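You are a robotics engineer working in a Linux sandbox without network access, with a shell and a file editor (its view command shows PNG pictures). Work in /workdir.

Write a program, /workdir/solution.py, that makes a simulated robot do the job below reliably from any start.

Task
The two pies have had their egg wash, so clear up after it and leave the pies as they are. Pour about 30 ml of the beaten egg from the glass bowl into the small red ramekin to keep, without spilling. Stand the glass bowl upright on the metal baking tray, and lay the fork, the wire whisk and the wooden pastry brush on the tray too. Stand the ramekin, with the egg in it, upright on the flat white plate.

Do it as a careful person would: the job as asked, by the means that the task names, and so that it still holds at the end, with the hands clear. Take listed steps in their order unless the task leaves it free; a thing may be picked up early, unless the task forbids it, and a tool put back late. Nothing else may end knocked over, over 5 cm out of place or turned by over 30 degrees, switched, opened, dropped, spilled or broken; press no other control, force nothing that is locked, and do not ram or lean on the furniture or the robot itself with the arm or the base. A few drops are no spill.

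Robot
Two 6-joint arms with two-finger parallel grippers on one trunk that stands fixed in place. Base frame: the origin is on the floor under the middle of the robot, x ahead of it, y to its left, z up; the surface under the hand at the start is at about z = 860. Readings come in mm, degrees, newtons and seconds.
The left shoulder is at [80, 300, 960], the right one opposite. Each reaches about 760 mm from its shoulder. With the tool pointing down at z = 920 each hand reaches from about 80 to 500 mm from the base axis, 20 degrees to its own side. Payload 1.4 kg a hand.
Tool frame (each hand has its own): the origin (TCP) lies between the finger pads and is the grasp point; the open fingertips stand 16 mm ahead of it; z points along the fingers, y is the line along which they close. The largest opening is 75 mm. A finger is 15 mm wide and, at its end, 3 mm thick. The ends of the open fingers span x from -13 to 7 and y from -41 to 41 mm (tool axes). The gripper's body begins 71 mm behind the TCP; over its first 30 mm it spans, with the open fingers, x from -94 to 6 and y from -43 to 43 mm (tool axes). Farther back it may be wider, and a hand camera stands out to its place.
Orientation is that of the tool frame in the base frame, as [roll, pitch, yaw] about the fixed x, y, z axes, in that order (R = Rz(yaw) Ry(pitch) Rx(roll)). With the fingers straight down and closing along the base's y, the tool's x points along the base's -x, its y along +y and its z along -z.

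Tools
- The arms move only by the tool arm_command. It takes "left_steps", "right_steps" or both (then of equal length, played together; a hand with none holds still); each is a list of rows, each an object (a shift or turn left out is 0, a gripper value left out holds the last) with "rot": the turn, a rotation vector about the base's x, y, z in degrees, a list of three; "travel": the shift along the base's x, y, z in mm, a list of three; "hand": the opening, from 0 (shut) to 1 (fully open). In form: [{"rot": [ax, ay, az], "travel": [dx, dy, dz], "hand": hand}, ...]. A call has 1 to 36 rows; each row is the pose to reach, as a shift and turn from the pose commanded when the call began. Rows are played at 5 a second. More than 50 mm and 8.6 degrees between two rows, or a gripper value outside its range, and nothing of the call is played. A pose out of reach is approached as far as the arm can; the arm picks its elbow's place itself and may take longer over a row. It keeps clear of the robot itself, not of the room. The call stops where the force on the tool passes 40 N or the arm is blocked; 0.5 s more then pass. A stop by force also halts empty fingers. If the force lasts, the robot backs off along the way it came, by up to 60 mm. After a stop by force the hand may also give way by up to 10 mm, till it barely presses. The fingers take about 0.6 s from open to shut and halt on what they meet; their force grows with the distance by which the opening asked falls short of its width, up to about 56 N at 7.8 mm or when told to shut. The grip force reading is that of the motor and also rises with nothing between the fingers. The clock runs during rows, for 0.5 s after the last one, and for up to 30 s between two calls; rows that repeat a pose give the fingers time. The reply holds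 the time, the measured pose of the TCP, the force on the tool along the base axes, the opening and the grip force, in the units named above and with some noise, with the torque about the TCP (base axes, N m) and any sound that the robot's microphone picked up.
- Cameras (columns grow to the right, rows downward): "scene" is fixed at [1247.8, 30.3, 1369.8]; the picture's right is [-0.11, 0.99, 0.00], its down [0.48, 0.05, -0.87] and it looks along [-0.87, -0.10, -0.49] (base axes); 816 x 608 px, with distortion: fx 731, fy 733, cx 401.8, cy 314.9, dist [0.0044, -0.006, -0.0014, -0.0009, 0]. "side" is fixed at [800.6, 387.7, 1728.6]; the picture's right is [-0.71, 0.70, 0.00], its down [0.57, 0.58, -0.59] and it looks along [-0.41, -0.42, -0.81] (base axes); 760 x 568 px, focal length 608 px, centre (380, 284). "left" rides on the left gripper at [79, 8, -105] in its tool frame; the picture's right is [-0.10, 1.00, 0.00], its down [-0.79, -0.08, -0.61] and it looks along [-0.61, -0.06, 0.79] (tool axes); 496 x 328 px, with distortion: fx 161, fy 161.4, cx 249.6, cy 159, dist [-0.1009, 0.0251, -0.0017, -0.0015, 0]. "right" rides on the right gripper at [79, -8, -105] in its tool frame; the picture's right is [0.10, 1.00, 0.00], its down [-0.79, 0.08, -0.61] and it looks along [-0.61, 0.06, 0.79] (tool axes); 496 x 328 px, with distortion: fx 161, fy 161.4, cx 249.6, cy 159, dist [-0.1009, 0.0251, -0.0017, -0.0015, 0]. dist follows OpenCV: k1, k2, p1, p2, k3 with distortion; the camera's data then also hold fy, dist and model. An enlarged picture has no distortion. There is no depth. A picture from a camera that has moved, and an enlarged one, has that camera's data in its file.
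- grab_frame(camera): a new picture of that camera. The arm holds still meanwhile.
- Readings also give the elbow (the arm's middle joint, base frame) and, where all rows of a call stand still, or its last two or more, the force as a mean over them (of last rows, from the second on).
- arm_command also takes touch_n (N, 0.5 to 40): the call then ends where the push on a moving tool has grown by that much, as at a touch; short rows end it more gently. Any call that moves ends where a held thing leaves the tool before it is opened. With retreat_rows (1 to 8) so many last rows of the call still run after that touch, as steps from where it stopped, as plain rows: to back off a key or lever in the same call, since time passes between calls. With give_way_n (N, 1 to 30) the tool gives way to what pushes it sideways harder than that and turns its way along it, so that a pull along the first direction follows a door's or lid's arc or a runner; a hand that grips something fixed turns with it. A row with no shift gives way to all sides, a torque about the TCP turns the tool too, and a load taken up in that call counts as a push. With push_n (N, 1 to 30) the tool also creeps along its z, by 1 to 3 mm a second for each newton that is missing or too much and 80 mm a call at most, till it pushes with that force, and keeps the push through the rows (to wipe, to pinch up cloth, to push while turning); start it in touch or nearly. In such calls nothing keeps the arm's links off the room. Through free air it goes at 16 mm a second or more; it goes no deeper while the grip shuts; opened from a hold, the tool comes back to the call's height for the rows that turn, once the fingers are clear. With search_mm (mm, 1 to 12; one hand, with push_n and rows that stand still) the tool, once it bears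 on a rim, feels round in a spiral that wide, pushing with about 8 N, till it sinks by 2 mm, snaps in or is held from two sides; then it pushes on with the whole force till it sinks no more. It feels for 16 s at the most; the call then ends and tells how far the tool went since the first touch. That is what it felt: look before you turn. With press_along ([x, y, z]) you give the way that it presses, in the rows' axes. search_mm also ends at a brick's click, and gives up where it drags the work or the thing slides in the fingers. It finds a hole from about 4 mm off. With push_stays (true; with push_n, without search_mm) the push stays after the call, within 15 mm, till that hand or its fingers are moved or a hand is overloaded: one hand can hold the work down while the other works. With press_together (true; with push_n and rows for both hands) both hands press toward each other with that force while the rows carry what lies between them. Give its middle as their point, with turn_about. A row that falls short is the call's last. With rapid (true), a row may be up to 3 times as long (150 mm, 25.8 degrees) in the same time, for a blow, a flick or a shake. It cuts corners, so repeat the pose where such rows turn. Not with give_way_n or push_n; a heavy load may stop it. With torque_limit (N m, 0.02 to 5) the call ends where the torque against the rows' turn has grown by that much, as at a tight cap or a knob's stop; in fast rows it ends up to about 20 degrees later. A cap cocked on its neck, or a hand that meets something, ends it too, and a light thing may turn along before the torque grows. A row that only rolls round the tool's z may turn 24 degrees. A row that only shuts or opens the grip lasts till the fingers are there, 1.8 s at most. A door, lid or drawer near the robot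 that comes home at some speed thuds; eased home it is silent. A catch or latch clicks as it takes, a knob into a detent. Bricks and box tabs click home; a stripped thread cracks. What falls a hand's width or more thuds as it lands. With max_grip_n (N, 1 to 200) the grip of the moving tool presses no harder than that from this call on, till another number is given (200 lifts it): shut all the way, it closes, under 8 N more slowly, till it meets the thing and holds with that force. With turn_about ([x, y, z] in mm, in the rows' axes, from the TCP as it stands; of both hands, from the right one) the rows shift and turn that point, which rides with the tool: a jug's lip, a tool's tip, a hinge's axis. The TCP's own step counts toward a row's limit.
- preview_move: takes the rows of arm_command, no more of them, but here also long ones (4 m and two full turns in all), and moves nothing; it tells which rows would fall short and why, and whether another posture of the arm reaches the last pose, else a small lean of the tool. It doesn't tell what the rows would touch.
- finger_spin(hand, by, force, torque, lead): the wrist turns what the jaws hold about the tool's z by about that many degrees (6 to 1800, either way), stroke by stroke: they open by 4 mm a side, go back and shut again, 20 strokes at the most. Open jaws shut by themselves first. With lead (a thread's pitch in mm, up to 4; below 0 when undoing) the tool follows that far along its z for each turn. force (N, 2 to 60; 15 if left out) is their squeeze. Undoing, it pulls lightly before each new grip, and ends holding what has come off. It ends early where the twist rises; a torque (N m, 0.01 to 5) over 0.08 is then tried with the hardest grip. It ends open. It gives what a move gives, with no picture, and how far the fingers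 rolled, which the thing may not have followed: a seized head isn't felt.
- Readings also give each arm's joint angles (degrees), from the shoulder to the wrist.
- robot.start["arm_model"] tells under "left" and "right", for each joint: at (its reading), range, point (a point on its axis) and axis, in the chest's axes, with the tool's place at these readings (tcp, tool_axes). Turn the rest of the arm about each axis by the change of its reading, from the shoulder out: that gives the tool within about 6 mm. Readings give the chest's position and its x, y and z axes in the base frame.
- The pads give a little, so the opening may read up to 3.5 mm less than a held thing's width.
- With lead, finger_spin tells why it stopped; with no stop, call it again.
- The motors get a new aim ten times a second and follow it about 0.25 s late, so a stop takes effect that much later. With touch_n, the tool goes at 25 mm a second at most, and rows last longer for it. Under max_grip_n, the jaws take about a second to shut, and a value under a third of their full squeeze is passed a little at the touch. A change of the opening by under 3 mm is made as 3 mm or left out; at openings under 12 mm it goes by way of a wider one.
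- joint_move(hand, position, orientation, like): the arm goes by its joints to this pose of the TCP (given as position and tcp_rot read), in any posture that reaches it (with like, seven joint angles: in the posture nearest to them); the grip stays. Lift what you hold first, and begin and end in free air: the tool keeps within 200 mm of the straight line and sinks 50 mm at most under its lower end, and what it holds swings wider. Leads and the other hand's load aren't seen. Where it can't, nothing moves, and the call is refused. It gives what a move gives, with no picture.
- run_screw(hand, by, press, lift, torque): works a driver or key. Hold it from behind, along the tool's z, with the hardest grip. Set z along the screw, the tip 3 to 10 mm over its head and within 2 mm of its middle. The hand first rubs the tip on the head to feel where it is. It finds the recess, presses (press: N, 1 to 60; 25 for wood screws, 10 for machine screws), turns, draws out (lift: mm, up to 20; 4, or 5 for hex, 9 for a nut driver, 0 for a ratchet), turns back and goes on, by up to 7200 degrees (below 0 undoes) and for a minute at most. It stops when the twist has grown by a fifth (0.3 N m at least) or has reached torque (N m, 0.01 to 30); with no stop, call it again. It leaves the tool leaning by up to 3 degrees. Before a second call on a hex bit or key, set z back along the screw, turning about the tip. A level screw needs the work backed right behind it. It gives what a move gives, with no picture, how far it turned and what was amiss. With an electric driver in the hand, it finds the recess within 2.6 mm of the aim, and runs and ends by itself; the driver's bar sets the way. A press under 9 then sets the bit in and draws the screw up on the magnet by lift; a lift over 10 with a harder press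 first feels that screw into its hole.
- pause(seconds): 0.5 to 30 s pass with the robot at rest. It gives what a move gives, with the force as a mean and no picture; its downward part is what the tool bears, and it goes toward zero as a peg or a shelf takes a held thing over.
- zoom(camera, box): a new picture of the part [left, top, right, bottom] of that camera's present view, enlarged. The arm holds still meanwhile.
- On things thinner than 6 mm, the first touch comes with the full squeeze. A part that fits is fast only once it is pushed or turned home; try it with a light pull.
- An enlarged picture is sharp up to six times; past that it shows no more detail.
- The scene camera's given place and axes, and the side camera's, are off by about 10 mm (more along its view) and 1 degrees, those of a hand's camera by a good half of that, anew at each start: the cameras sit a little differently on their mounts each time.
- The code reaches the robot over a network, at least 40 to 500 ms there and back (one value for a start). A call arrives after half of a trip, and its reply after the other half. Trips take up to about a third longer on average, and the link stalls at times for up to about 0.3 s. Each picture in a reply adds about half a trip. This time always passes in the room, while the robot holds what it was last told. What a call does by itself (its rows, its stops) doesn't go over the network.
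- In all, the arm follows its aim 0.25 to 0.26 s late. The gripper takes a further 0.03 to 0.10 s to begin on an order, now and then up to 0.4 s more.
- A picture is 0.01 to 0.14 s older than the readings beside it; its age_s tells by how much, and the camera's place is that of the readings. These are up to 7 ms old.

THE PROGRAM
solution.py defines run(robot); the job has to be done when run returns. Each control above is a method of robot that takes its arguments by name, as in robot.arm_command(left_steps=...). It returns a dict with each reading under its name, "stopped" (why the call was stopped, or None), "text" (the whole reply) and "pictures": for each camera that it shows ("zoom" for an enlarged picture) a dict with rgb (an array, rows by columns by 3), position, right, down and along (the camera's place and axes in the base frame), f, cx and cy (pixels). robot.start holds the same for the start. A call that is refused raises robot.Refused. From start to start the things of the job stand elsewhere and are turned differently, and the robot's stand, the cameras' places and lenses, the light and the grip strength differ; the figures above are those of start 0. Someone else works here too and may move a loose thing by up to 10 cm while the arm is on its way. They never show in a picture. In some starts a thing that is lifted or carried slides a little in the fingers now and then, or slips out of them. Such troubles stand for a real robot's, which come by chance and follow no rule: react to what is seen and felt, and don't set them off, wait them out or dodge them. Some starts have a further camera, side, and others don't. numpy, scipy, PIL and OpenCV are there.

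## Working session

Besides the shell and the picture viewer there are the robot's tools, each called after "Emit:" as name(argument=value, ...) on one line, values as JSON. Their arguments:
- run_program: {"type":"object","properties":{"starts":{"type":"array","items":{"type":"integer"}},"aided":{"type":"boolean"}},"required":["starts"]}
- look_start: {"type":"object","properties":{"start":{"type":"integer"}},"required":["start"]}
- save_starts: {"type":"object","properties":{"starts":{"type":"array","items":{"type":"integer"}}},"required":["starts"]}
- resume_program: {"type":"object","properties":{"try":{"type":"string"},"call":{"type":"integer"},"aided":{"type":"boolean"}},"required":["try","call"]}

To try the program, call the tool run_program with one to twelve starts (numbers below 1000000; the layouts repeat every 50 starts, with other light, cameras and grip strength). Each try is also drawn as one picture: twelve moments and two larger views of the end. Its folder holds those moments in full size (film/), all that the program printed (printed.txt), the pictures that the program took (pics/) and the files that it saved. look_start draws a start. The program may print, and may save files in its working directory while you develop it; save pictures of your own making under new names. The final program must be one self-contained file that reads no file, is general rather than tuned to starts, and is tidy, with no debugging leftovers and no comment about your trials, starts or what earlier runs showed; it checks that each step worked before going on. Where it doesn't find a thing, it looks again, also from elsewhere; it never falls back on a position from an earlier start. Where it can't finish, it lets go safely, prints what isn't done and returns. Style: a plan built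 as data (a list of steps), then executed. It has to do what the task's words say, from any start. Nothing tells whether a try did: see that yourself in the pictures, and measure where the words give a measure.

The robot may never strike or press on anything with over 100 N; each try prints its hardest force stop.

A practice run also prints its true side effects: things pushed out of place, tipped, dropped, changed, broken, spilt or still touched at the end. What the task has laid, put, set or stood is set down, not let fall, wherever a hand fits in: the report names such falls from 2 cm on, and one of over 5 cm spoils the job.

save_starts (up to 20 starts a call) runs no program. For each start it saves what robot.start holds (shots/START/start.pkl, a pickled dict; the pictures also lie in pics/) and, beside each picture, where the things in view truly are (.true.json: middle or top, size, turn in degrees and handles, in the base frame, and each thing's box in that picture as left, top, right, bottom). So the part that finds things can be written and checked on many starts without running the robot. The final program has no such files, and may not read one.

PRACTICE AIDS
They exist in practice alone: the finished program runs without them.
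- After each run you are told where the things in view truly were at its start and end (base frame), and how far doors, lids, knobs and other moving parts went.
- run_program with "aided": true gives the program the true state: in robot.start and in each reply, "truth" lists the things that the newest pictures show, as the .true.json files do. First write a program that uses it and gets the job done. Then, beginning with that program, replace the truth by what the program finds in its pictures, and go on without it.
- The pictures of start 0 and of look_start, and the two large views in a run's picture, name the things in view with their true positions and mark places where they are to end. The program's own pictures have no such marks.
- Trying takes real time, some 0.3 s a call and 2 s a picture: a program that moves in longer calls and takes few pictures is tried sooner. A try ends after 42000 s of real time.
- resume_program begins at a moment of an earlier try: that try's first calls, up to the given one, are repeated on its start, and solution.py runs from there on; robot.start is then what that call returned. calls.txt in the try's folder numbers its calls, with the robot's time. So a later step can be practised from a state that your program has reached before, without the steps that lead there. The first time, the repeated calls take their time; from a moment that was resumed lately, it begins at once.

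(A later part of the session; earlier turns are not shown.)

```bash
cd /workdir && cat src/p5*
```

```text
# ---------------------------------------------------------------------------------------------
# The kitchen: where things are, and how the hands get about among them
# ---------------------------------------------------------------------------------------------

WORK_AREA = np.array([[260.0, -450.0], [900.0, 480.0]])
NEAR_STRIP = 560.0
STRAY = 115.0
HANDS_APART = 260.0
DETOURS = sorted(itertools.product(range(0, 170, 12), range(-150, 151, 50)), key=lambda way: way[0] + abs(way[1]) / 4)
SURVEY_POSES = [(330, 300, 1000, 10, 0, 0), (330, 180, 1040, 17, 0, 0), (360, 100, 980, 8, 55, 0),
                (400, 200, 985, 12, 90, 15), (400, 220, 1070, 35, 0, -20), (480, 100, 1040, 35, 0, 20),
                (400, 60, 1020, 22, -40, 0), (560, 110, 1030, 42, 25, 0), (600, 130, 1000, 45, -50, 0),
                (280, 200, 1060, 22, 20, 10)]


def hand_points(opening):
    """Points all over a gripper, its camera and its wrist, in the tool frame."""
    fingers = [resampled(finger_points(opening, side)[chain], 9)
               for side in (-1, 1) for chain in ([5, 4, 3, 2], [0, 6], [1, 10, 7, 8], [3, 9])]
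    palm = rounded_frame(52, 48, 8, -70, 14) - [43, 0, 0]
    camera = np.array(combinations([68, 84, 100], [-22, -7, 7, 22], [-98, -112, -126])).T
    wrist = [ring(46, z, 12) - [44, 0, 0] for z in (-120, -160, -200)]
    return np.vstack([*fingers, palm, camera, *wrist])


def box_round(points, margin):
    """The corners of an upright box round the points."""
    low, high = points.min(0) - [margin, margin, 4], points.max(0) + [margin, margin, 4]
    return np.array(combinations(*zip(low, high))).T


class Relief:
    """The heights of everything that stands in the way."""

    MARGINS = (3, 6, 12, 18)
    GRID = Grid((0, -800), (1100, 800), 3.0)

    def __init__(self, points):
        heights = np.zeros(self.GRID.xy.shape[:2], np.float32)
        np.maximum.at(heights, self.cells(points), points[:, 2])
        discs = [cv2.getStructuringElement(cv2.MORPH_ELLIPSE, (2 * margin // 3 + 1,) * 2) for margin in self.MARGINS]
        self.layers = np.dstack([np.maximum(cv2.dilate(heights, disc) + margin, TABLE_Z - 3)
                                 for disc, margin in zip(discs, self.MARGINS)])

    def cells(self, points):
        cells = np.round((points[..., :2] - self.GRID.low) / self.GRID.step).astype(int)
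        return tuple(np.moveaxis(np.clip(cells, 0, np.array(self.GRID.xy.shape[:2]) - 1), -1, 0))

    def clearance(self, poses, body):
        """The widest of the margins that a body keeps at each of the poses, or 0."""
        kept = []
        for part in np.array_split(poses, len(poses) * len(body) // 300000 + 1):
            points = apply(part, body)
            kept.append((points[..., 2:] > self.layers[self.cells(points)]).all(-2).sum(-1))
        return np.take((0, *self.MARGINS), np.concatenate(kept))


class Kitchen:
    """The robot and what it knows of its counter."""

    def __init__(self, robot):
        self.robot = robot
        self.arms = [Arm(robot, "left"), Arm(robot, "right")]
        self.scene = SceneCamera(robot, self.arms)
        self.poses = {}
        self.shunned = np.zeros((0, 3))
        self.load = None
        self.fills = []

    # -- getting about

    def relief(self, arm, *without):
        """What stands in this arm's way, the other arm included."""
        poses = {**self.poses, self.load.shape: self.load.pose} if self.load else self.poses
        bodies = [apply(pose, shape.body) for shape, pose in poses.items() if shape not in without]
        other = self.other(arm)
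        forearm = (resampled(other.joints()[1:], 20)[:, None] + ring(40, 40, 12)).reshape(-1, 3)
        return Relief(np.vstack([self.shunned, *bodies, apply(other.pose, hand_points(other.opening)), forearm]))

    def ground(self, points):
        """The height of the counter, the tray or the plate under the points."""
        z = np.full(points.shape[:-1], TABLE_Z)
        if TRAY in self.poses:
            z += TRAY_FLOOR[2] * (np.abs(apply(inverse(self.poses[TRAY]), points)) < TRAY_FLOOR)[..., :2].all(-1)
        if PLATE in self.poses:
            z += np.interp(length((points - place(self.poses[PLATE]))[..., :2]), *zip(*PLATE_TOP), right=0)
        return z

    def laid(self, shape, pose):
        """The pose in which a thing would lie on what is under it."""
        return shape.lying(*place(pose)[:2], heading(pose[:3, 0]), self.ground(place(pose)))

    def other(self, arm):
        return self.arms[arm is self.arms[0]]

    def holds(self, shape):
        return self.load is not None and self.load.shape is shape

    def free_arms(self):
        return [self.other(self.load.arm)] if self.load else self.arms

    def way(self, arm, start, goal, opening, load=None):
        """The lowest way between two tool poses that clears everything, or None. A load stays level on it."""
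        body = np.vstack([hand_points(opening), some(load.body, 1200)]) if load else hand_points(opening)
        relief, aside = self.relief(arm, load and load.shape), unit(np.cross(UP, place(goal) - place(start)))
        best, widest = None, 0
        for rise, bend in DETOURS:
            ends = [arm.raised(pose, min(start[2, 3], goal[2, 3]) + rise) for pose in (start, goal)]
            across = np.array(arm.joint_way(*ends))
            shares = np.linspace(0, 1, len(across) + 1)[1:]
            across[:, 2, 3] = np.interp(shares, (0, 1), [end[2, 3] for end in ends])
            across[:, :3, 3] += np.outer(bend * np.sin(np.pi * shares), aside)
            across = levelled(across, *ends) if load else across
            up, down = (np.array([pose, *straight(pose, end, 12, 5)]) for pose, end in zip((start, goal), ends))
            way = np.vstack([up[1:], across, down[::-1]])
            if arm.room(way).min() < min(arm.room(start) - 1, 0):
                continue
            clearance = relief.clearance(across[min(2, len(across) - 1):], body).min()
            legs = (relief.clearance(leg, body) for leg in (up, down))
            if clearance > widest and all(leg.min() >= min(leg[0], Relief.MARGINS[0]) for leg in legs):
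                best, widest = way, clearance
            if widest == Relief.MARGINS[-1]:
                break
        return best

    def travel(self, arm, goal, speed=42.0, spin=7.5, opening=None):
        load = None if arm in self.free_arms() else self.load
        way = self.way(arm, arm.goal, goal, max(arm.opening, opening or 0), load)
        if way is None:
            raise Failure(f"the {arm.name} hand has no free way")
        arm.follow(way, speed, spin, opening)

    def rise(self, arm, z):
        """Go straight up to a height, as far as the arm reaches."""
        way = np.array(straight(arm.goal, shift(z=max(z - arm.goal[2, 3], 0)) @ arm.goal, 5, 5))
        way = way[np.minimum.accumulate(arm.room(way)) > 2]
        if len(way):
            arm.follow(way, speed=15)

    def park(self, arm):
        spot = arm.facing(200, arm.side * 300, 1060, 30)
        if length(place(arm.pose) - place(spot)) > 30:
            self.travel(arm, spot)

    # -- looking

    def calibrate(self):
        hand_views = [[], []]
        for arm in self.arms:
            self.rise(arm, TABLE_Z + 100)
        for offset in (0, 35):
            for arm, views in zip(self.arms, hand_views):
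                for x, y, z, pitch, roll, tilt in SURVEY_POSES:
                    pose = arm.facing(x, (y - offset) * arm.side, z, pitch + offset / 5, roll * arm.side,
                                      tilt * arm.side)
                    arm.follow(arm.joint_way(arm.goal, pose), 42, 7.5, FULL_OPENING)
                    views.append(arm.look())
                self.park(arm)
            scene_views = [self.scene.look(box_round(np.array([[x, y, TABLE_Z]]), 150))
                           for x, y in ((450, -300), (450, 0), (450, 300), (700, 100))]
            counts = Survey(self.arms, hand_views, self.scene, scene_views).solve()
            if min(part.sum() for part in np.split(counts, np.cumsum([len(v) for v in hand_views]))) > 30:
                return
        raise Failure("the cameras could not be calibrated")

    def vantage(self, arm, points, earlier):
        """A tool pose from which the camera sees the points from above, unlike in the earlier views."""
        x, y, z, pitch, roll = combinations(range(200, 601, 50), arm.side * np.arange(-50, 351, 50), (1000, 1040),
                                            range(0, 46, 9), range(-60, 61, 20))
        tools = arm.facing(x, y, z, pitch, roll)
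        tools = tools[arm.room(tools) > 5]
        tools = tools[self.relief(arm).clearance(tools, hand_points(FULL_OPENING + 50)) > 12]
        tools = tools[arm.side * (tools[:, 1, 3] - self.other(arm).pose[1, 3]) > HANDS_APART]
        shown, rays = arm.sight(tools, some(points, 80))
        worth = (shown * unit(rays)[..., 2]).mean(1) * shown.mean(1)
        for view in earlier:
            worth *= np.clip(length(place(tools @ arm.mount) - place(view.pose)) / 110, 0, 1)
        return tools[worth.argmax()]

    def scan(self, arm, points, margin):
        """A sharp overhead view of the points and their surroundings, from where the hand is."""
        eye = place(arm.pose @ arm.camera_mount())
        cast = eye + (points - eye) * np.minimum((eye[2] - TABLE_Z) / np.maximum(eye[2] - points[:, 2:], 1), 2.5)
        low, high = cast[:, :2].min(0) - margin, cast[:, :2].max(0) + margin
        counts = np.ceil((high - low) / 190)
        tile = np.array(combinations(*[np.linspace(-0.04, 1.04, 7)] * 2)).T
        views = []
        for corner in zip(*combinations(*map(np.arange, counts))):
            patch = np.c_[low + (corner + tile) * (high - low) / counts, np.full(len(tile), TABLE_Z)]
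            shown = arm.sight(arm.pose[None], patch)[0][0]
            if shown.mean() > 0.1:
                views.append(arm.look(patch if shown.mean() > 0.5 else patch[shown]))
        return overhead(views or [arm.look()], low, high)

    def spots(self, shape, low, high):
        """Where a thing may lie between two corners of the work area."""
        grid = Grid(np.maximum(low, WORK_AREA[0]), np.minimum(high, WORK_AREA[1]), shape.search_step)
        spots = grid.points(TABLE_Z).reshape(-1, 3)
        if shape not in (TRAY, PLATE):
            spots[:, 2] = self.ground(spots)
        return spots

    def spots_near(self, shape, reach):
        centre = place(self.poses[shape])[:2]
        return self.spots(shape, centre - reach, centre + reach)

    def candidates(self, shape, views, spots):
        """Search for a thing. The edges of other things do not count toward a utensil."""
        if shape in UTENSILS:
            others = np.vstack([apply(pose, other.body) for other, pose in self.poses.items() if other is not shape])
            views = [view.without(others, 3) for view in views]
        return search(shape, views, spots, [self.poses[shape]] if shape in self.poses else [])

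    def recognise(self, shape, views, spots):
        """Note the thing's pose if the views show it on one of the spots.

        It takes less to confirm a thing in its place than to find it in a new one."""
        poses, merits = self.candidates(shape, views, spots)
        gaps = np.array([shape.apart(pose, self.poses[shape]) if shape in self.poses else np.inf for pose in poses])
        best = (merits + np.interp(gaps, (5, 30), (0.08, 0))).argmax()
        if merits[best] < shape.enough * np.interp(gaps[best], (10, 45), (0.65, 1)):
            return False
        self.poses[shape] = poses[best]
        return True

    def look_over(self, points, margin, earlier=()):
        """Take the nearest free hand to a good place and scan the points from there."""
        arm = min(self.free_arms(), key=lambda arm: length(points.mean(0) - arm.linkage.base))
        if not self.load:
            self.park(self.other(arm))
        self.travel(arm, self.vantage(arm, points, earlier), opening=FULL_OPENING)
        return self.scan(arm, points, margin)

    def find(self, shape):
        """Look for a thing round where it was last seen, then all over, each time from two places."""
        (near, right), (far, left) = WORK_AREA
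        regions = [self.spots_near(shape, STRAY)] if shape in self.poses else []
        regions += [self.spots(shape, (x0, y0), (x1, y1)) for x0, x1 in ((near, NEAR_STRIP), (NEAR_STRIP, far))
                    for y0, y1 in ((right, 20), (-20, left))]
        for spots in regions:
            views = [self.look_over(spots, shape.radius)]
            likeliest = self.candidates(shape, views, spots)[0][0]
            views.append(self.look_over(apply(likeliest, shape.body), 60, views))
            if any(self.recognise(shape, chosen, spots) for chosen in (views, views[1:])):
                return
        raise Failure(f"the {shape.name} was not found")

    def spot(self, shape):
        """Look for a thing with the scene camera, round where it was last seen. Returns whether it shows."""
        body = apply(self.poses[shape], shape.body)
        return any(self.recognise(shape, [self.scene.look(box_round(body, reach))], self.spots_near(shape, reach))
                   for reach in (20, STRAY))

    def glance(self, shape):
        """Bring a thing's pose up to date, by the scene camera if it can. Returns how far it has moved."""
        before = self.poses[shape]
        if not self.spot(shape):
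            self.find(shape)
        return shape.apart(self.poses[shape], before)

    def take_stock(self):
        """Find all the things. Beside and behind the tray stand others, which the hands shun."""
        (near, right), (_, left) = WORK_AREA
        distant = self.scene.look()
        close = [self.look_over(Grid((near + 40, y0), (NEAR_STRIP - 40, y1), 20).points(TABLE_Z).reshape(-1, 3), 80)
                 for y0, y1 in ((-40, left - 100), (right + 60, 20))]
        for shape in (TRAY, PLATE, RAMEKIN, ROLLING_PIN):
            self.recognise(shape, [distant, *close], self.spots(shape, *WORK_AREA))
        if TRAY not in self.poses:
            self.find(TRAY)
        tray, cells = apply(self.poses[TRAY], TRAY.body), Relief.GRID.points(TABLE_Z).reshape(-1, 3)
        beside = (cells[:, 0] > tray[:, 0].min() + 25) & (cells[:, 1] < tray[:, 1].min() - 8)
        behind = (cells[:, 0] > tray[:, 0].max()) & (cells[:, 1] < tray[:, 1].max())
        self.shunned = np.vstack([cells[beside] + 180 * UP, cells[behind] + 50 * UP])
        for shape in (BOWL, BRUSH, WHISK, FORK):
            self.recognise(shape, close, self.spots(shape, (near, right), (NEAR_STRIP, left)))
        for shape in (PLATE, RAMEKIN, BOWL, BRUSH, WHISK, FORK):
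            if shape not in self.poses:
                self.find(shape)


def levelled(way, start, goal):
    """The poses of a way, tipped so that the vertical passes evenly through the tool from start to goal."""
    shares = np.linspace(0, 1, len(way) + 1)[1:, None]
    vertical = np.einsum("nij,nj->ni", way[:, :3, :3], unit(start[2, :3] * (1 - shares) + goal[2, :3] * shares))
    tips = unit(np.cross(vertical, UP)) * np.degrees(np.arccos(np.clip(vertical[:, 2:], -1, 1)))
    return np.array([nudged(pose, [0, 0, 0, *tip]) for pose, tip in zip(way, tips)])
```

```bash
cd /workdir && cat src/p6*
```

```text
# ---------------------------------------------------------------------------------------------
# Choosing how to hold a thing and where to set it down
# ---------------------------------------------------------------------------------------------

@dataclass
class Grip:
    """The ways to hold a thing."""

    holds: np.ndarray   # tool poses in the thing's frame
    costs: np.ndarray   # how awkward each of them is
    opening: float      # of the fingers as they come down
    widths: tuple       # least and greatest opening with the thing between the fingers
    weight: float       # of the thing, in newtons
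    hands: tuple = ("left", "right")


def wall_grip(radius, height, flare, depth, weight, sides, hands):
    """One finger inside a vessel and one outside, leaning along its wall."""
    side, pitch = combinations(sides, range(25, 61, 5))
    ahead = depth * np.tan(np.radians(pitch)) / 2 - 5
    holds = (shift(0, side * radius, height) @ turn("x", -side * flare) @ shift(ahead, 0, -depth) @ turn("y", -pitch)
             @ FINGERS_DOWN @ shift(-2, 0, -FINGER_LEAD))
    return Grip(holds, ((pitch - 38) / 12) ** 2, 30, (1.5, 14), weight, hands)


def handle_grip(shape, points, opening, widths, weight):
    """The fingers on both sides of a handle, their tips just above the counter; if possible at the first point."""
    choice, flip, pitch = combinations(range(len(points)), (0, 180), range(-20, 46, 13))
    x, _, z = apply(shape.rest, points)[choice.astype(int)].T
    tools = shift(x, 0, z) @ turn("z", flip) @ turn("y", -pitch) @ FINGERS_DOWN @ shift(2, 0, z - FINGER_LEAD - 4)
    return Grip(inverse(shape.rest) @ off_the_ground(tools, opening, 0), (pitch / 35) ** 2 + 4 * choice, opening,
                widths, weight)


def off_the_ground(tools, opening, ground):
    """The tool poses, raised where the fingers would reach into the ground."""
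    lowest = apply(tools, np.vstack([finger_points(opening, side) for side in (-1, 1)]))[..., 2].min(-1)
    return shift(z=np.maximum(ground + 0.5 - lowest, 0)) @ tools


def backed_off(tools, distance):
    """The tool poses drawn up and back along the fingers."""
    return shift(*np.moveaxis(distance * unit(UP - tools[..., :3, 2]), -1, 0)) @ tools


GRIPS = {BOWL: wall_grip(56, 54, 13, 26, 1.9, [1], ("left",)),
         RAMEKIN: wall_grip(42, 46, 0, 28, 2.6, [1, -1], ("left", "right")),
         FORK: handle_grip(FORK, [(-30, 0, 8), (-62, 0, 4), (8, 0, 10)], 30, (2, 22), 0.3),
         WHISK: handle_grip(WHISK, [(-55, 0, 0), (-90, 0, 0)], 40, (12, 27), 0.7),
         BRUSH: handle_grip(BRUSH, [(4, 0, 0), (-36, 0, 0), (40, 0, 0)], 32, (7, 24), 0.2)}
HOVER = 70.0
LIFT = 20.0


@dataclass
class Load:
    """A thing in a hand."""

    shape: Shape
    arm: Arm
    hold: np.ndarray

    @property
    def pose(self):
        return self.arm.pose @ inverse(self.hold)

    @property
    def body(self):
        return apply(inverse(self.hold), self.shape.body)

    def felt(self):
        least, greatest = GRIPS[self.shape].widths
        return least < self.arm.opening < greatest

    def loose(self):
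        """Whether a vessel has slid until the fingers hold little more than its rim."""
        return self.shape.body[:, 2].max() - apply(self.hold, FINGER_LEAD * UP)[2] < 14


@dataclass
class Transfer:
    """A way to take a thing from its pose at the start to its pose at the end."""

    cost: float
    load: Load
    start: np.ndarray
    end: np.ndarray


def effort(arm, relief, tools, opening, leeway):
    """The cost of tool poses, from their room to the joints' limits and to other things."""
    room = np.minimum(arm.room(tools), arm.room(backed_off(tools, leeway)))
    room = np.minimum(room, arm.room(shift(z=leeway / 2) @ tools) + 1)
    costs = np.where(room > 2, (np.maximum(14 - room, 0) / 7) ** 2, np.inf)
    costs[room > 2] += crowding(relief.clearance(tools[room > 2], hand_points(opening)))
    return costs


def crowding(clearance):
    return np.interp(clearance, (0, *Relief.MARGINS), (60, 6, 2, 0.5, 0))


def places_on_tray(kitchen, shape, arm):
    """Poses in which the thing lies wholly on the tray's floor, and their costs."""
    tray, upright = kitchen.poses[TRAY], shape.round_about == "z"
    x, y, yaw = combinations(np.arange(-168, 169, 14), np.arange(-98, 99, 14), np.arange(0, 360, 15))
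    poses = shape.lying(x, y, yaw, TRAY_FLOOR[2])
    body = some(shape.body, 400)
    poses = tray @ poses[(np.abs(apply(poses, body)) < TRAY_FLOOR - 2 * (not upright))[..., :2].all((1, 2))]
    costs = crowding(kitchen.relief(arm, shape).clearance(poses, body))
    poses, costs = poses[costs < 50], costs[costs < 50]
    if upright:
        distances = length(place(poses) - arm.linkage.base)
        costs += (distances - distances.min(initial=np.inf)) / 15
        tilts = np.array([0, 5, 10])
        variants, extras = shift(z=0.4 * tilts) @ turn("y", -tilts), (tilts / 4) ** 2
    else:
        rolls = np.array([0, -15, 15, -30, 30])
        variants, extras = turn("x", rolls), (rolls / (20 if shape.round_about else 12)) ** 2
    return (poses[:, None] @ variants).reshape(-1, 4, 4), (costs[:, None] + extras).ravel()


def places_on_plate(kitchen, shape, arm):
    """Poses in which a vessel touches down on the plate, and their costs.

    Where the middle is out of reach, it comes down nearer to the arm, its near edge first."""
    centre = place(kitchen.poses[PLATE])
    off, tilt, yaw = combinations(np.arange(0, 53, 4), np.arange(0, 16, 3), np.arange(0, 360, 10))
    foot = length(shape.body[shape.body[:, 2] < 1, :2]).max()
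    edge = shift(off + foot, 0, np.interp(off + foot, *zip(*PLATE_TOP)))
    poses = (shift(*centre) @ turn("z", heading(arm.linkage.base - centre)) @ edge @ turn("y", tilt) @ shift(-foot)
             @ turn("z", yaw))
    return poses, (off / 12) ** 2 + (tilt / 5) ** 2


def transfers(kitchen, shape, support):
    """The ways to get a thing onto the support, the cheapest first."""
    grip, found = GRIPS[shape], []
    held = kitchen.load if kitchen.holds(shape) else None
    for arm in [held.arm] if held else [arm for arm in kitchen.arms if arm.name in grip.hands]:
        relief = kitchen.relief(arm, shape)
        ends, end_costs = (places_on_tray if support is TRAY else places_on_plate)(kitchen, shape, arm)
        starts = kitchen.poses[shape] @ turn("z", np.arange(0, 360, 10 if shape.round_about == "z" else 360))
        for hold, hold_cost in [(held.hold, 0)] if held else zip(grip.holds, grip.costs):
            start_costs = np.zeros(1) if held else effort(arm, relief, starts @ hold, grip.opening, HOVER)
            if start_costs.min() < np.inf:
                tools = off_the_ground(ends @ hold, grip.opening, kitchen.ground(place(ends)))
                costs = hold_cost + start_costs.min() + end_costs + effort(arm, relief, tools, grip.opening, 40)
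                found += [Transfer(costs[i], Load(shape, arm, hold), starts[start_costs.argmin()], ends[i])
                          for i in np.flatnonzero(costs < np.inf)]
    return sorted(found, key=lambda transfer: transfer.cost)


def claim(transfer):
    """Discs (x, y, radius) that cover a laid utensil and the fingers beside it."""
    body = transfer.load.shape.body
    along = np.linspace(body[:, 0].min() + 5, body[:, 0].max() - 5, 14)
    widths = [np.abs(body[np.abs(body[:, 0] - x) < 6, 1]).max() for x in along]
    centres = apply(transfer.end, np.outer([*along, transfer.load.hold[0, 3]], [1, 0, 0]))
    return np.c_[centres[:, :2], [*widths, GRIPS[transfer.load.shape].opening / 2 + 6]]


def is_on(kitchen, shape, support):
    """Whether the thing was last seen wholly on the support."""
    points = apply(inverse(kitchen.poses[support]) @ kitchen.poses[shape], shape.body)[:, :2]
    return (np.abs(points) < TRAY_FLOOR[:2] + 12).all() if support is TRAY else length(points).max() < PLATE.radius + 3


def shortlist(kitchen, shape, support):
    """The cheapest ways to get a thing onto the support, each to another place."""
    ways = transfers(kitchen, shape, support)
    ends, costs = np.array([way.end for way in ways]), np.array([way.cost for way in ways])
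    return [ways[i] for i in distinct(shape, ends, -costs, 120, 22 if shape in UTENSILS else 6)]


def joint_costs(choices):
    """For each way to lay the first utensil, the least cost of laying all of them side by side."""
    claims = [np.array([claim(way) for way in ways]) for ways in choices]
    picks = np.ix_(*[range(len(ways)) for ways in choices])
    total = sum(np.array([way.cost for way in ways])[pick] for ways, pick in zip(choices, picks))
    for i, j in itertools.combinations(range(len(choices)), 2):
        a, b = claims[i][:, None, :, None], claims[j][None, :, None]
        gaps = (length(a[..., :2] - b[..., :2]) - a[..., 2] - b[..., 2]).min((2, 3))
        total = total + crowding(gaps - 3)[picks[i], picks[j]]
    return total.reshape(len(total), -1).min(1)


def choose_transfer(kitchen, shape, support):
    """The best way to get a thing onto the support that leaves room for the utensils that come later."""
    choices = shortlist(kitchen, shape, support)
    if shape in UTENSILS:
        later = [shortlist(kitchen, each, TRAY) for each in UTENSILS
                 if each is not shape and each in kitchen.poses and not is_on(kitchen, each, TRAY)]
        choices = choices and [choices[i] for i in np.argsort(joint_costs([choices, *filter(None, later)]))]
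    for transfer in choices[:20]:
        load = transfer.load
        start = load.arm.goal if kitchen.holds(shape) else shift(z=LIFT) @ transfer.start @ load.hold
        if kitchen.way(load.arm, start, shift(z=LIFT) @ transfer.end @ load.hold, 20, load) is not None:
            return transfer
    raise Failure(f"no hand can bring the {shape.name} to a free place on the {support.name}")
```

```bash
cd /workdir && cat src/p7*
```

```text
# ---------------------------------------------------------------------------------------------
# Picking up and setting down
# ---------------------------------------------------------------------------------------------

def seen_under_hand(kitchen, arm, shape):
    """Look for a thing that the hand hovers over. The scene camera has the better view of a vessel."""
    if shape not in UTENSILS and kitchen.spot(shape):
        return True
    view = kitchen.scan(arm, apply(kitchen.poses[shape], shape.body), 40)
    return kitchen.recognise(shape, [view], kitchen.spots_near(shape, 50))


def approach(kitchen, transfer):
    """Bring the open hand close over a thing, looking at it twice on the way down.

    Returns the tool pose that takes it, or None if it is no longer where it was."""
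    shape, arm = transfer.load.shape, transfer.load.arm
    tool = transfer.start @ transfer.load.hold
    kitchen.travel(arm, backed_off(tool, HOVER), opening=FULL_OPENING)
    for distance, leeway in ((HOVER, 15), (HOVER / 2, 22 if shape in UTENSILS else 8)):
        arm.line(backed_off(tool, distance), speed=12)
        expected, seen = kitchen.poses[shape], seen_under_hand(kitchen, arm, shape)
        if not seen or shape.apart(kitchen.poses[shape], expected) > leeway:
            arm.line(backed_off(tool, HOVER), speed=12)
            if not seen:
                kitchen.find(shape)
            return None
        if distance == HOVER:
            tool = kitchen.poses[shape] @ inverse(expected) @ tool
    return tool


def pick_up(kitchen, shape, choose):
    """Take a thing in the way that choose() gives."""
    if shape not in kitchen.poses:
        kitchen.find(shape)
    for _ in range(4):
        transfer = choose()
        load, arm, grip = transfer.load, transfer.load.arm, GRIPS[shape]
        kitchen.park(kitchen.other(arm))
        tool = approach(kitchen, transfer)
        if tool is not None:
            break
    else:
        raise Failure(f"the {shape.name} could not be made out from close by")
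    arm.line(backed_off(tool, HOVER / 2 - 3), speed=5, opening=grip.opening)
    arm.line(tool, speed=8)
    arm.settle()
    kitchen.poses[shape], kitchen.load = tool @ inverse(load.hold), load
    arm.grip(0)
    arm.weight, arm.weight_at = grip.weight * load.felt(), load.body.mean(0)
    arm.line(shift(z=LIFT) @ tool, speed=6)
    arm.settle(tolerance=3)
    check_load(kitchen)


def check_load(kitchen):
    """Make sure that the load is in the hand, and see how a vessel sits there."""
    load = kitchen.load
    if not load.felt():
        raise Failure(f"the {load.shape.name} is not in the hand")
    if load.shape not in UTENSILS:
        body = apply(load.pose, load.shape.body)
        view = kitchen.scene.look(box_round(np.vstack([body, body - 12 * UP]), 12))
        pose, merit = search_in_hand(load.shape, view, load.pose, place(load.arm.pose))
        if merit > 0.42:
            load.hold = inverse(pose) @ load.arm.pose


def release_pose(kitchen, end):
    """Where the tool is when the load has come down at its end pose."""
    load = kitchen.load
    return off_the_ground(end @ load.hold, load.arm.opening + 6, kitchen.ground(place(end)))


def carry_to(kitchen, end):
    """Bring the load just over its end pose."""
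    kitchen.travel(kitchen.load.arm, shift(z=LIFT) @ release_pose(kitchen, end), speed=20, spin=6)
    kitchen.load.arm.settle()
    check_load(kitchen)


def set_down(kitchen, end):
    load, tool = kitchen.load, release_pose(kitchen, end)
    arm, grip = load.arm, GRIPS[load.shape]
    arm.line(shift(z=-1) @ tool, speed=6)
    arm.weight = 0.0
    arm.line(shift(z=-2) @ tool)
    arm.grip(arm.opening + 9)
    kitchen.poses[load.shape], kitchen.load = end, None
    arm.line(off_the_ground(tool, grip.opening, kitchen.ground(place(end)) + 2), opening=grip.opening)
    arm.line(backed_off(tool, HOVER), speed=12)


def put_back(kitchen):
    """Set the load down where it was taken from."""
    start = kitchen.poses[kitchen.load.shape]
    carry_to(kitchen, start)
    set_down(kitchen, start)


def has_moved(kitchen, support):
    """Whether the support was shifted since it was last seen. If so, what was on it is looked up too."""
    riders = [shape for shape in GRIPS if shape in kitchen.poses and is_on(kitchen, shape, support)
              and not kitchen.holds(shape)]
    moved = kitchen.glance(support) > 8
    for shape in riders if moved else ():
        kitchen.glance(shape)
    return moved


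def put(kitchen, shape, support):
    def choose():
        return choose_transfer(kitchen, shape, support)

    has_moved(kitchen, support)
    if not kitchen.load:
        pick_up(kitchen, shape, choose)
    transfer = choose()
    carry_to(kitchen, transfer.end)
    if has_moved(kitchen, support):
        raise Failure(f"the {support.name} has been moved")
    set_down(kitchen, transfer.end)
    kitchen.park(transfer.load.arm)


def seen_on(kitchen, shape, support):
    has_moved(kitchen, support)
    kitchen.glance(shape)
    return is_on(kitchen, shape, support)


# ---------------------------------------------------------------------------------------------
# Pouring
# ---------------------------------------------------------------------------------------------

# Millilitres in the bowl; radius and height of their surface; the tilt at which the bowl just keeps them.
FILLS, FILL_RADII, FILL_LEVELS, FILL_TILTS = np.array([
    (0, 22, 4.5, 78), (6.5, 28, 7.7, 64), (14.4, 32, 10.7, 56.7), (21.5, 34.6, 12.7, 52.7), (31.1, 37.26, 15.1, 48.7),
    (44.4, 39.8, 17.9, 44.3), (48.7, 40.5, 18.8, 43), (70, 43.5, 22.6, 37.5), (110, 47.5, 28.8, 28.5)]).T


def egg_in_bowl(view, bowl):
    """Millilitres in the upright bowl, from the size of the egg's surface, and how clearly its edge shows."""
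    eggy = blur(view.rgb, 1.0) @ np.float32([1, 1, -1])
    best, spokes = np.array([0.0, 0.0, 35.0]), ring(1, 0, 90)
    for step, count, gap in ((1.5, 9, 2.0), (0.5, 4, 1.0), (0.1, 6, 0.4)):
        tried = best + np.array(combinations(*[step * np.arange(-count, count + 1)] * 3)).T
        centres = apply(bowl, np.outer(np.interp(tried[:, 2], FILL_RADII, FILL_LEVELS), UP)) + tried * [1, 1, 0]
        inside, outside = (view.sample(eggy, view.project(centres[:, None] + (tried[:, 2:, None] + off) * spokes))
                           for off in (-gap, gap))
        scores = np.tanh((inside - outside) / 60).mean(1)
        best = tried[scores.argmax()]
    found = centres[scores.argmax()] - place(view.pose)
    radius = best[2] * length(found - best * [1, 1, 0]) / length(found)
    return np.interp(radius, FILL_RADII, FILLS), scores.max()


def gauge_bowl(kitchen):
    load = kitchen.load
    view = kitchen.scene.look(box_round(apply(load.pose, BOWL.body), 8))
    return egg_in_bowl(view, load.pose)[0]


def pouring_poses(ramekin, yaw, tilts):
    """The bowl tilted away from the grip, with its lip low over the ramekin."""
    poses = turn("z", yaw) @ shift(0, -10) @ turn("x", np.array(tilts, float)) @ shift(0, 57, -54)
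    body = apply(poses, BOWL.body)
    needed = np.interp(length(body[..., :2]), (25, 35, 60, 80), (45, 55, 55, 32))
    return shift(*place(ramekin)) @ shift(z=(needed - body[..., 2]).max(-1)) @ poses


def pouring_side(kitchen, load):
    """The cost and the yaw of the easiest way to pour with this hold."""
    ramekin, relief = kitchen.poses[RAMEKIN], kitchen.relief(load.arm, BOWL)
    ahead = heading(place(ramekin) - load.arm.linkage.base)
    ways = []
    for yaw in range(-40, 61, 10):
        tools = pouring_poses(ramekin, ahead + yaw, range(0, 71, 10)) @ load.hold
        ways.append((effort(load.arm, relief, tools, 5, 10).max() + (yaw / 40) ** 2, ahead + yaw))
    return min(ways)


def choose_bowl_hold(kitchen):
    """A way to take the bowl that serves both to pour and to stand it on the tray."""
    ways = {way.load.hold.tobytes(): way for way in reversed(transfers(kitchen, BOWL, TRAY))}
    if not ways:
        raise Failure("the glass bowl is out of reach")
    return min(ways.values(), key=lambda way: way.cost + pouring_side(kitchen, way.load)[0])


def bring_over_ramekin(kitchen):
    """Hold the bowl upright at the ramekin, ready to tilt. Returns its yaw."""
    load = kitchen.load
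    for _ in range(5):
        cost, yaw = pouring_side(kitchen, load)
        if cost > 50:
            raise Failure("the ramekin is out of reach for pouring")
        ready = shift(z=10) @ pouring_poses(kitchen.poses[RAMEKIN], yaw, 0)
        if length(difference(load.pose, ready)) > 25:
            kitchen.travel(load.arm, ready @ load.hold, speed=20, spin=6)
        check_load(kitchen)
        load.arm.line(ready @ load.hold, speed=6, spin=3)
        load.arm.settle()
        if kitchen.glance(RAMEKIN) < 6:
            return yaw
    raise Failure("the ramekin does not stay in its place")


def tip_bowl(kitchen, yaw, tilt):
    """Tilt the bowl, slowly where the egg runs, let it drain, and right it again."""
    load = kitchen.load
    tilts = np.linspace(0, tilt, 30)
    way = pouring_poses(kitchen.poses[RAMEKIN], yaw, tilts) @ load.hold
    dry = tilts < np.interp(kitchen.fills[-1], FILLS, FILL_TILTS) - 8
    load.arm.follow(way[dry], 15, 3)
    load.arm.settle()
    if load.felt() and kitchen.glance(RAMEKIN) < 6:
        load.arm.follow(way[~dry], 15, 0.7)
        load.arm.rest(3)
    load.arm.follow(way[tilts < lean(load.pose)][::-1], 15, 3)
    load.arm.rest(1)


def pour_egg(kitchen, millilitres):
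    """Pour in portions, gauging what is left in the bowl after each."""
    fills, tilt = kitchen.fills, None
    for _ in range(10):
        if not kitchen.load:
            pick_up(kitchen, BOWL, lambda: choose_bowl_hold(kitchen))
        yaw = bring_over_ramekin(kitchen)
        fills.append(gauge_bowl(kitchen))
        missing = millilitres - (fills[0] - fills[-1])
        if missing < 2 or fills[-1] < 2:
            return
        if kitchen.load.loose():
            put_back(kitchen)
            continue
        if tilt is None:
            tilt = np.interp(fills[-1] - 0.65 * missing, FILLS, FILL_TILTS)
        else:
            tilt += np.interp(fills[-1] - missing, FILLS, FILL_TILTS) - np.interp(fills[-1], FILLS, FILL_TILTS)
        tip_bowl(kitchen, yaw, tilt)
    raise Failure("the egg does not run")


def egg_is_kept(kitchen, millilitres):
    return kitchen.fills[0] - kitchen.fills[-1] > 0.8 * millilitres


# ---------------------------------------------------------------------------------------------
# The plan
# ---------------------------------------------------------------------------------------------

@dataclass
class Step:
    text: str
    act: callable
    check: callable
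    arguments: tuple
    vital: bool = False     # whether the later steps make no sense without it


PLAN = [Step("pour 30 ml of egg into the ramekin", pour_egg, egg_is_kept, (30,), vital=True),
        Step("stand the glass bowl on the tray", put, seen_on, (BOWL, TRAY)),
        Step("lay the fork on the tray", put, seen_on, (FORK, TRAY)),
        Step("lay the whisk on the tray", put, seen_on, (WHISK, TRAY)),
        Step("lay the pastry brush on the tray", put, seen_on, (BRUSH, TRAY)),
        Step("stand the ramekin on the plate", put, seen_on, (RAMEKIN, PLATE))]
ATTEMPTS = 5


def recover(kitchen):
    """After a mishap, bring the hands into free air and see where the things are now."""
    load = kitchen.load
    if load:
        load.arm.rest(1)
        level = kitchen.laid(load.shape, load.pose)
        if not load.felt():
            kitchen.poses[load.shape], kitchen.load, load.arm.weight = level, None, 0.0
            load.arm.grip(load.arm.opening + 12)
        elif load.shape is BOWL:
            load.arm.line(shift(z=load.pose[2, 3] - level[2, 3] + 10) @ level @ load.hold, speed=8, spin=3)
    for arm in kitchen.free_arms():
        kitchen.rise(arm, TABLE_Z + 110)
        kitchen.park(arm)
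    unseen = [shape for shape in (TRAY, PLATE, *GRIPS) if not kitchen.holds(shape) and not kitchen.spot(shape)]
    if load and load.shape in unseen:
        kitchen.find(load.shape)


def succeeds(kitchen, action, *arguments):
    """Do something. Returns False if it says so itself or fails."""
    try:
        return action(kitchen, *arguments) in (None, True)
    except (Failure, kitchen.robot.Refused) as failure:
        print(f"Trouble: {failure}.")
        return False


def achieve(kitchen, step):
    """Work on a step until its check confirms it. Returns whether it did."""
    for _ in range(ATTEMPTS):
        if succeeds(kitchen, step.act, *step.arguments) and succeeds(kitchen, step.check, *step.arguments):
            return True
        succeeds(kitchen, recover)
    return False


def let_go(kitchen):
    """Leave nothing in the hands, and take them out of the way."""
    for _ in range(2):
        if kitchen.load and not succeeds(kitchen, put_back):
            succeeds(kitchen, recover)
    for arm in kitchen.free_arms():
        succeeds(kitchen, Kitchen.park, arm)


def run(robot):
    kitchen, done = Kitchen(robot), []
    if succeeds(kitchen, Kitchen.calibrate) and succeeds(kitchen, Kitchen.take_stock):
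        for step in PLAN:
            if achieve(kitchen, step):
                done.append(step)
                continue
            let_go(kitchen)
            if step.vital or kitchen.load:
                break
        else:
            done = [step for step in done if succeeds(kitchen, step.check, *step.arguments) or achieve(kitchen, step)]
    let_go(kitchen)
    for step in PLAN:
        if step not in done:
            print(f"Not done: {step.text}.")
```

```bash
cd /workdir && cat solution.py dev/devrun.py dev/exp_all.py dev/ed.py dev/build.sh dev/n.sh
```

```text
import sys; sys.path.insert(0,'/workdir/dev')
import devrun, exp_all as m
def run(robot): devrun.go(robot,m.main)
"""dev-only instrumentation around sol"""
import sol,os,time
from sol import *; from harness import *
NAMES={BOWL:'glass bowl',RAMEKIN:'ramekin',PLATE:'side plate',TRAY:'baking tray',FORK:'fork',WHISK:'whisk',BRUSH:'pastry brush',ROLLING_PIN:'rolling pin'}
MID={BOWL:27.5,RAMEKIN:23,FORK:6}
K=[None];SAVE=[]
def key(robot): return '/workdir/cache/%.1f_%.1f.pkl'%tuple(robot.start['pictures']['scene']['position'][:2])
_cal=Kitchen.calibrate
def calibrate(k):
    K[0]=k;f=key(k.robot)
    if os.path.exists(f) and not os.path.exists('/workdir/cache/OFF'):
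        c=pickle.load(open(f,'rb'));k.scene.lens.pose=c[2]
        for a,x in zip(k.arms,c): a.calibration=x;k.rise(a,960);k.park(a)
    else:
        _cal(k);pickle.dump([a.calibration for a in k.arms]+[k.scene.lens.pose],open(f,'wb'))
Kitchen.calibrate=calibrate
_solve=Survey.solve
def solve(s):
    c=_solve(s);note('survey',c);return c
Survey.solve=solve
def lite(v):
    v=copy.copy(v);v.rgb=np.clip(v.rgb+.5,0,255).astype(np.uint8) if v.rgb.dtype!=np.uint8 else v.rgb;v.clear=v.clear.copy();return v
CHEAT=[os.path.exists('/workdir/cache/CHEAT')];GAUGE=np.zeros(3);TR={}
def truepose(k,shape):
    tr=k.robot.true(NAMES[shape])
    if not tr: return None
    c=np.array(tr['centre'])+GAUGE
    return shape.lying(c[0],c[1],tr['yaw'] if shape.round_about!='z' else 0,TABLE_Z if shape in(TRAY,PLATE) else float(k.ground(c)))
_cand=Kitchen.candidates
def cand(k,shape,views,spots):
    t=time.time();P,m=_cand(k,shape,views,spots);tr=k.robot.true(NAMES[shape])
    if shape is RAMEKIN and shape not in k.poses and tr: GAUGE[:2]=(place(P[0])-tr['centre'])[:2]
    T=truepose(k,shape);e=None if T is None else (shape.apart(T,P[0]) if shape in UTENSILS else length(place(T)-place(P[0])))
    note('search',shape.name,len(views),'scene' if views[0].pose[0,3]>900 else 'hand',len(spots),m[:3].round(2).tolist(),'' if m[0]>=shape.enough else 'LOW',place(P[0]),round(heading(P[0][:3,0])),'err',e and round(e),'WRONG' if e and e>22 else '','%.0fs'%(time.time()-t))
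    SAVE.append(('search',len(REC),shape.name,[lite(v) for v in views],spots[[0,-1]],P,m,T,{s.name:p for s,p in k.poses.items()}))
    if CHEAT[0] and T is not None and shape is not ROLLING_PIN and (e>15 or m[0]<shape.enough):
        return (P[:1] if e<=15 else T[None]),np.ones(1)
    return P,m
Kitchen.candidates=cand
def state(tag):
    k=K[0];l=k.load
    if l:
        tr=k.robot.true(NAMES[l.shape]);P=l.pose
        note('  ',tag,l.shape.name,'open',l.arm.opening,'lag',difference(l.arm.goal,l.arm.pose)[:3],'F',k.robot.last.get(l.arm.name+'_force'),'lean %.0f'%lean(P),
             tr and ('err',(apply(P,[0,0,MID.get(l.shape,0)])-tr['centre']).round().tolist(),'tilt',tr['tilt'],'z',tr['centre'][2]))
_play=Arm.play
def play(a,aims,opening=None,**o):
    r=_play(a,aims,opening,**o)
    if K[0] and K[0].load and K[0].load.arm is a and len(aims)>2: state('move%d'%len(aims))
    return r
Arm.play=play
_choose=sol.choose_transfer
def choose(k,shape,*a):
    t=time.time();r=_choose(k,shape,*a);T=r.end@r.load.hold
    note('choose',shape.name,r.load.arm.name,'cost %.1f'%r.cost,'lean %.0f/%.0f'%(180-lean(r.start@r.load.hold),180-lean(T)),'end',place(r.end),round(heading(r.end[:3,0])),'room %.0f'%r.load.arm.room(T),'%.0fs'%(time.time()-t));return r
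sol.choose_transfer=choose
_egg=sol.egg_in_bowl
def egg(v,P):
    r=_egg(v,P);note('egg',r);SAVE.append(('egg',len(REC),lite(v),P,r));return r
sol.egg_in_bowl=egg
def say(*a): note('PRINT',*a)
sol.print=say
_F=Failure.__init__
def F(s,*a): _F(s,*a)
Failure.__init__=F
def go(robot,fn):
    SAVE.clear()
    try: wrap(robot,fn)
    finally: pickle.dump(SAVE,open('save.pkl','wb'))
from devrun import *
_cl=sol.check_load
def cl(k):
    l=k.load
    SAVE.append(('load',len(REC),l.shape.name,[],l.arm.pose,l.pose[None]));state('check');_cl(k)
sol.check_load=cl
_sh=sol.search_in_hand
def sh(shape,view,pose,pivot):
    P,m=_sh(shape,view,pose,pivot);k=K[0];tr=k.robot.true(NAMES[shape])
    SAVE.append(('inhand',len(REC),shape.name,[lite(view)],k.load.arm.pose,pose[None],[m],tr))
    note('  held',shape.name,'%.2f'%m,difference(pose,P),'depth %.0f'%(shape.body[:,2].max()-apply(inverse(P)@k.load.arm.pose,16*UP)[2]),tr and 'ez %.0f et %.0f'%(apply(P,[0,0,MID[shape]])[2]-tr['centre'][2],lean(P)-tr['tilt']));return P,m
sol.search_in_hand=sh
_tip=sol.tip_bowl
def tip(k,yaw,t): note('tip',round(yaw),round(t,1),np.array(k.fills));return _tip(k,yaw,t)
sol.tip_bowl=tip
def main(robot):
    sol.run(robot);k=K[0];note('POURED',np.array(k.fills),k.fills and round(k.fills[0]-k.fills[-1],1))
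def sub(f,a,b):
    f='/workdir/'+f;s=open(f).read(); assert s.count(a)==1,(f,s.count(a),a); open(f,'w').write(s.replace(a,b))
def between(f,a,z,b):
    f='/workdir/'+f;s=open(f).read(); assert s.count(a)==1,(f,s.count(a),a); i=s.index(a);j=s.index(z,i) if z else len(s); open(f,'w').write(s[:i]+b+s[j:])
#!/usr/bin/env bash
cd /workdir/src; python3 - <<'P'
import glob
open('/workdir/dev/sol.py','w').write('\n\n'.join(open(f).read() for f in sorted(glob.glob('p[0-9]*.py'))))
P
#!/usr/bin/env bash
pat=${2:-"LOW|WRONG|!!|FAIL|POURED|Error|PRINT"}
for d in /workdir/runs/$1*; do echo "== $(basename $d)"; grep -E "$pat" $d/notes.txt | sed 's/np.float..//g; s/ F None//; s/\.0,/,/g; s/\.0\]/]/g'"; s/'//g" | cut -c1-${3:-150}; done
```

```bash
cd /workdir && cat dev/t_ml.py dev/t_vol.py; ls runs | tail -30; ls runs/017_start2 runs/017_start2/pics | head -80
```

```text
"""independent measure of the egg in the ramekin: its level on the far inner wall, below the far rim"""
from bench import *
def level(v,T):
    T=refine(RAMEKIN,[v],T[None],sliding(RAMEKIN),[1,.5,.25])[0][0]
    lg=np.log(blur(v.rgb,.6)+10);red=lg[...,0]-lg[...,1];yel=lg[...,0]-lg[...,2]
    d=ring(1,0,90);rs=np.arange(39,46,.05);F=RAMEKIN.toward(T,place(v.pose))
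    pts=apply(F,d[:,None]*rs[:,None]+[0,0,46]);val=v.sample(red,v.project(pts))
    q=v.on_level(v.project(pts[np.arange(90),(val>.4).argmax(1)]),T[2,3]+46)[:,:2]
    rr=optimize.least_squares(lambda p:length(q-p[:2])-p[2],[*place(T)[:2],42],loss='soft_l1',f_scale=.2)
    F=RAMEKIN.toward(shift(*rr.x[:2],T[2,3]),place(v.pose))
    aa,z=np.meshgrid(np.radians(np.arange(150,210,.3)),np.arange(24,4,-.1))
    px=v.project(apply(F,np.dstack([39.5*np.cos(aa),39.5*np.sin(aa),z])))
    y=v.sample(yel,px);free=ndimage.minimum_filter1d((v.sample(red,px)<.4)*1.,25,axis=0);free=np.minimum.accumulate(free,0)
    g=ndimage.gaussian_filter1d(y,3,axis=0,order=1)*free;ok=g.max(0)>.008
    return (np.median(z[g.argmax(0),0][ok]) if ok.mean()>.4 else None),T
if __name__=='__main__':
  for d in sorted(g for r in sys.argv[1:] for g in glob.glob('/workdir/runs/'+r+'*')):
    S=pickle.load(open(d+'/save.pkl','rb'));R=[s for s in S if s[0]=='search' and s[2]=='ramekin' and len(s[3])==1 and s[3][0].pose[0,3]>800]
    E=[s[4][0] for s in S if s[0]=='egg']
    if not E or not R: continue
    z,T=level(R[-1][3][0],R[-1][5][0]);ray=unit(place(R[-1][3][0].pose)-place(T))
    print(d[-11:],'el %.0f az %.0f'%(np.degrees(np.arcsin(ray[2])),heading(ray)),'first %.1f gauge %.1f'%(E[0],E[0]-E[-1]),'level',z and '%.1f ml'%((z-6.5)*4.7))
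import sys,pickle; sys.path.insert(0,'/workdir/dev')
from sol import *
np.set_printoptions(suppress=True,precision=2,linewidth=200)
S=[s for s in pickle.load(open(sys.argv[1]+'/save.pkl','rb')) if s[0]=='pour']
def yel(v):
    r,g,b=np.moveaxis(blur(v.rgb,.6),-1,0);return (r-b).astype(np.float32)
def disc(v,c):
    y=yel(v);a=np.radians(np.arange(0,360,2.));d=np.c_[np.cos(a),np.sin(a),0*a];rs=np.arange(15,55,.1)
    for it in range(2):
        pts=c+d[:,None]*rs[:,None];val=v.sample(y,v.project(pts));g=-ndimage.gaussian_filter1d(val,4,axis=1,order=1)
        q=pts[np.arange(len(a)),g.argmax(1)]
        r=optimize.least_squares(lambda p:length(q[:,:2]-p[:2])-p[2],[*c[:2],np.median(length(q-c))],loss='cauchy',f_scale=.3);c=np.r_[r.x[:2],c[2]]
    return c,r.x[2],np.median(np.abs(r.fun))
ims=[];un=[]
for s in S:
    if s[1]>0 or s[1]<-55: continue
    v=s[5][2];P=s[3]
    eye=place(v.pose);ray=unit(place(P)-eye);rt=unit(np.cross(ray,UP));up=np.cross(rt,ray)
    moves=np.array([[*rt,0,0,0],[*up,0,0,0],[0,0,0,1,0,0],[0,0,0,0,1,0]])
    T,m=refine(BOWL,[v],P[None],moves,[2,1,.5,.25]);T=T[0]
    best=None
    for z in np.arange(8,26,1.):
        c,r,e=disc(v,apply(T,[0,0,z]));o=apply(inverse(T),c)
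        k=(c-apply(T,[0,0,z]))@unit(ray*[1,1,0])
        if best is None or abs(k)<abs(best[0]): best=(k,z,r,e,o,c)
    k,z,r,e,o,c=best;el=np.arcsin(-ray[2]);z+=k*np.tan(el)
    print(s[1],'rim',m,difference(P,T),'lean',lean(T).round(1),'z %.2f r %.2f'%(z,r),'e %.2f'%e,o,np.degrees(el).round())
    im=v.rgb.copy()
    for p in np.vstack([v.project(c+ring(r,0)),v.project(apply(T,ring(57,52.3)))]): cv2.circle(im,tuple(np.round(p).astype(int)),1,(0,255,0))
    ims.append(cv2.resize(im,(400,300)))
    v=s[4][2]
    T,m=refine(RAMEKIN,[v],s[2][None],sliding(RAMEKIN),[2,1,.5,.25]);T=T[0]
    red=np.log(blur(v.rgb,.6)+10);red=red[...,0]-red[...,1]
    a=np.arange(0,360,4.);d=np.c_[np.cos(np.radians(a)),np.sin(np.radians(a)),0*a];rs=np.arange(39,46,.05)
    F=RAMEKIN.toward(T,place(v.pose));pts=apply(F,d[:,None]*rs[:,None]+[0,0,46]);val=v.sample(red,v.project(pts))
    px=v.project(pts[np.arange(len(a)),(val>.4).argmax(1)])
    q=v.on_level(px,906)[:,:2];rr=optimize.least_squares(lambda p:length(q-p[:2])-p[2],[*place(T)[:2],42],loss='soft_l1',f_scale=.2)
    F=RAMEKIN.toward(shift(*rr.x[:2],860),place(v.pose))
    aa,z=np.meshgrid(np.radians(np.arange(120,240,.3)),np.arange(26,-4,-1/10))
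    px=v.project(apply(F,np.dstack([39.5*np.cos(aa),39.5*np.sin(aa),z])))
    im=np.ascontiguousarray(v.sample(v.rgb,px));y=v.sample(yel(v),px)
    g=ndimage.gaussian_filter1d(y,3,axis=0,order=1)[:220,100:300];print('   ramekin',rr.x,'level',np.percentile(z[g.argmax(0),0],[10,50,90]))
    for zz in range(0,26,5):
        for u in range(0,400,30): cv2.line(im,(u,(26-zz)*10),(u+4,(26-zz)*10),(0,0,255))
        cv2.putText(im,str(zz),(2,(26-zz)*10),0,.4,(0,255,0))
    un.append(im)
cv2.imwrite('view/m.png',np.vstack([np.hstack(ims),np.hstack(un)])[...,::-1])
010_start5
010_start8
011_start0
012_start0
013_start0
013_start2
014_start0
014_start2
014_start3
014_start5
015_start0
015_start2
015_start3
015_start5
016_start10
016_start12
016_start13
016_start2
016_start4
016_start41
016_start6
016_start9
017_start14
017_start15
017_start17
017_start18
017_start19
017_start2
017_start20
017_start41
runs/017_start2:
calls.txt
film
film.png
notes.txt
pics
printed.txt
rec.pkl
save.pkl
solution.py

runs/017_start2/pics:
000_left.json
000_left.png
000_right.json
000_right.png
000_scene.json
000_scene.png
000_side.json
000_side.png
006_scene.json
006_scene.png
008_zoom.json
008_zoom.png
009_zoom.json
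009_zoom.png
010_zoom.json
010_zoom.png
011_zoom.json
011_zoom.png
012_zoom.json
012_zoom.png
013_zoom.json
013_zoom.png
017_zoom.json
017_zoom.png
018_zoom.json
018_zoom.png
019_zoom.json
019_zoom.png
020_zoom.json
020_zoom.png
021_zoom.json
021_zoom.png
022_zoom.json
022_zoom.png
027_zoom.json
027_zoom.png
030_zoom.json
030_zoom.png
038_zoom.json
038_zoom.png
041_zoom.json
041_zoom.png
044_zoom.json
044_zoom.png
045_zoom.json
045_zoom.png
049_zoom.json
049_zoom.png
056_zoom.json
056_zoom.png
062_zoom.json
062_zoom.png
063_zoom.json
063_zoom.png
068_zoom.json
068_zoom.png
075_zoom.json
075_zoom.png
078_zoom.json
078_zoom.png
079_zoom.json
079_zoom.png
080_zoom.json
080_zoom.png
084_zoom.json
084_zoom.png
085_zoom.json
085_zoom.png
```

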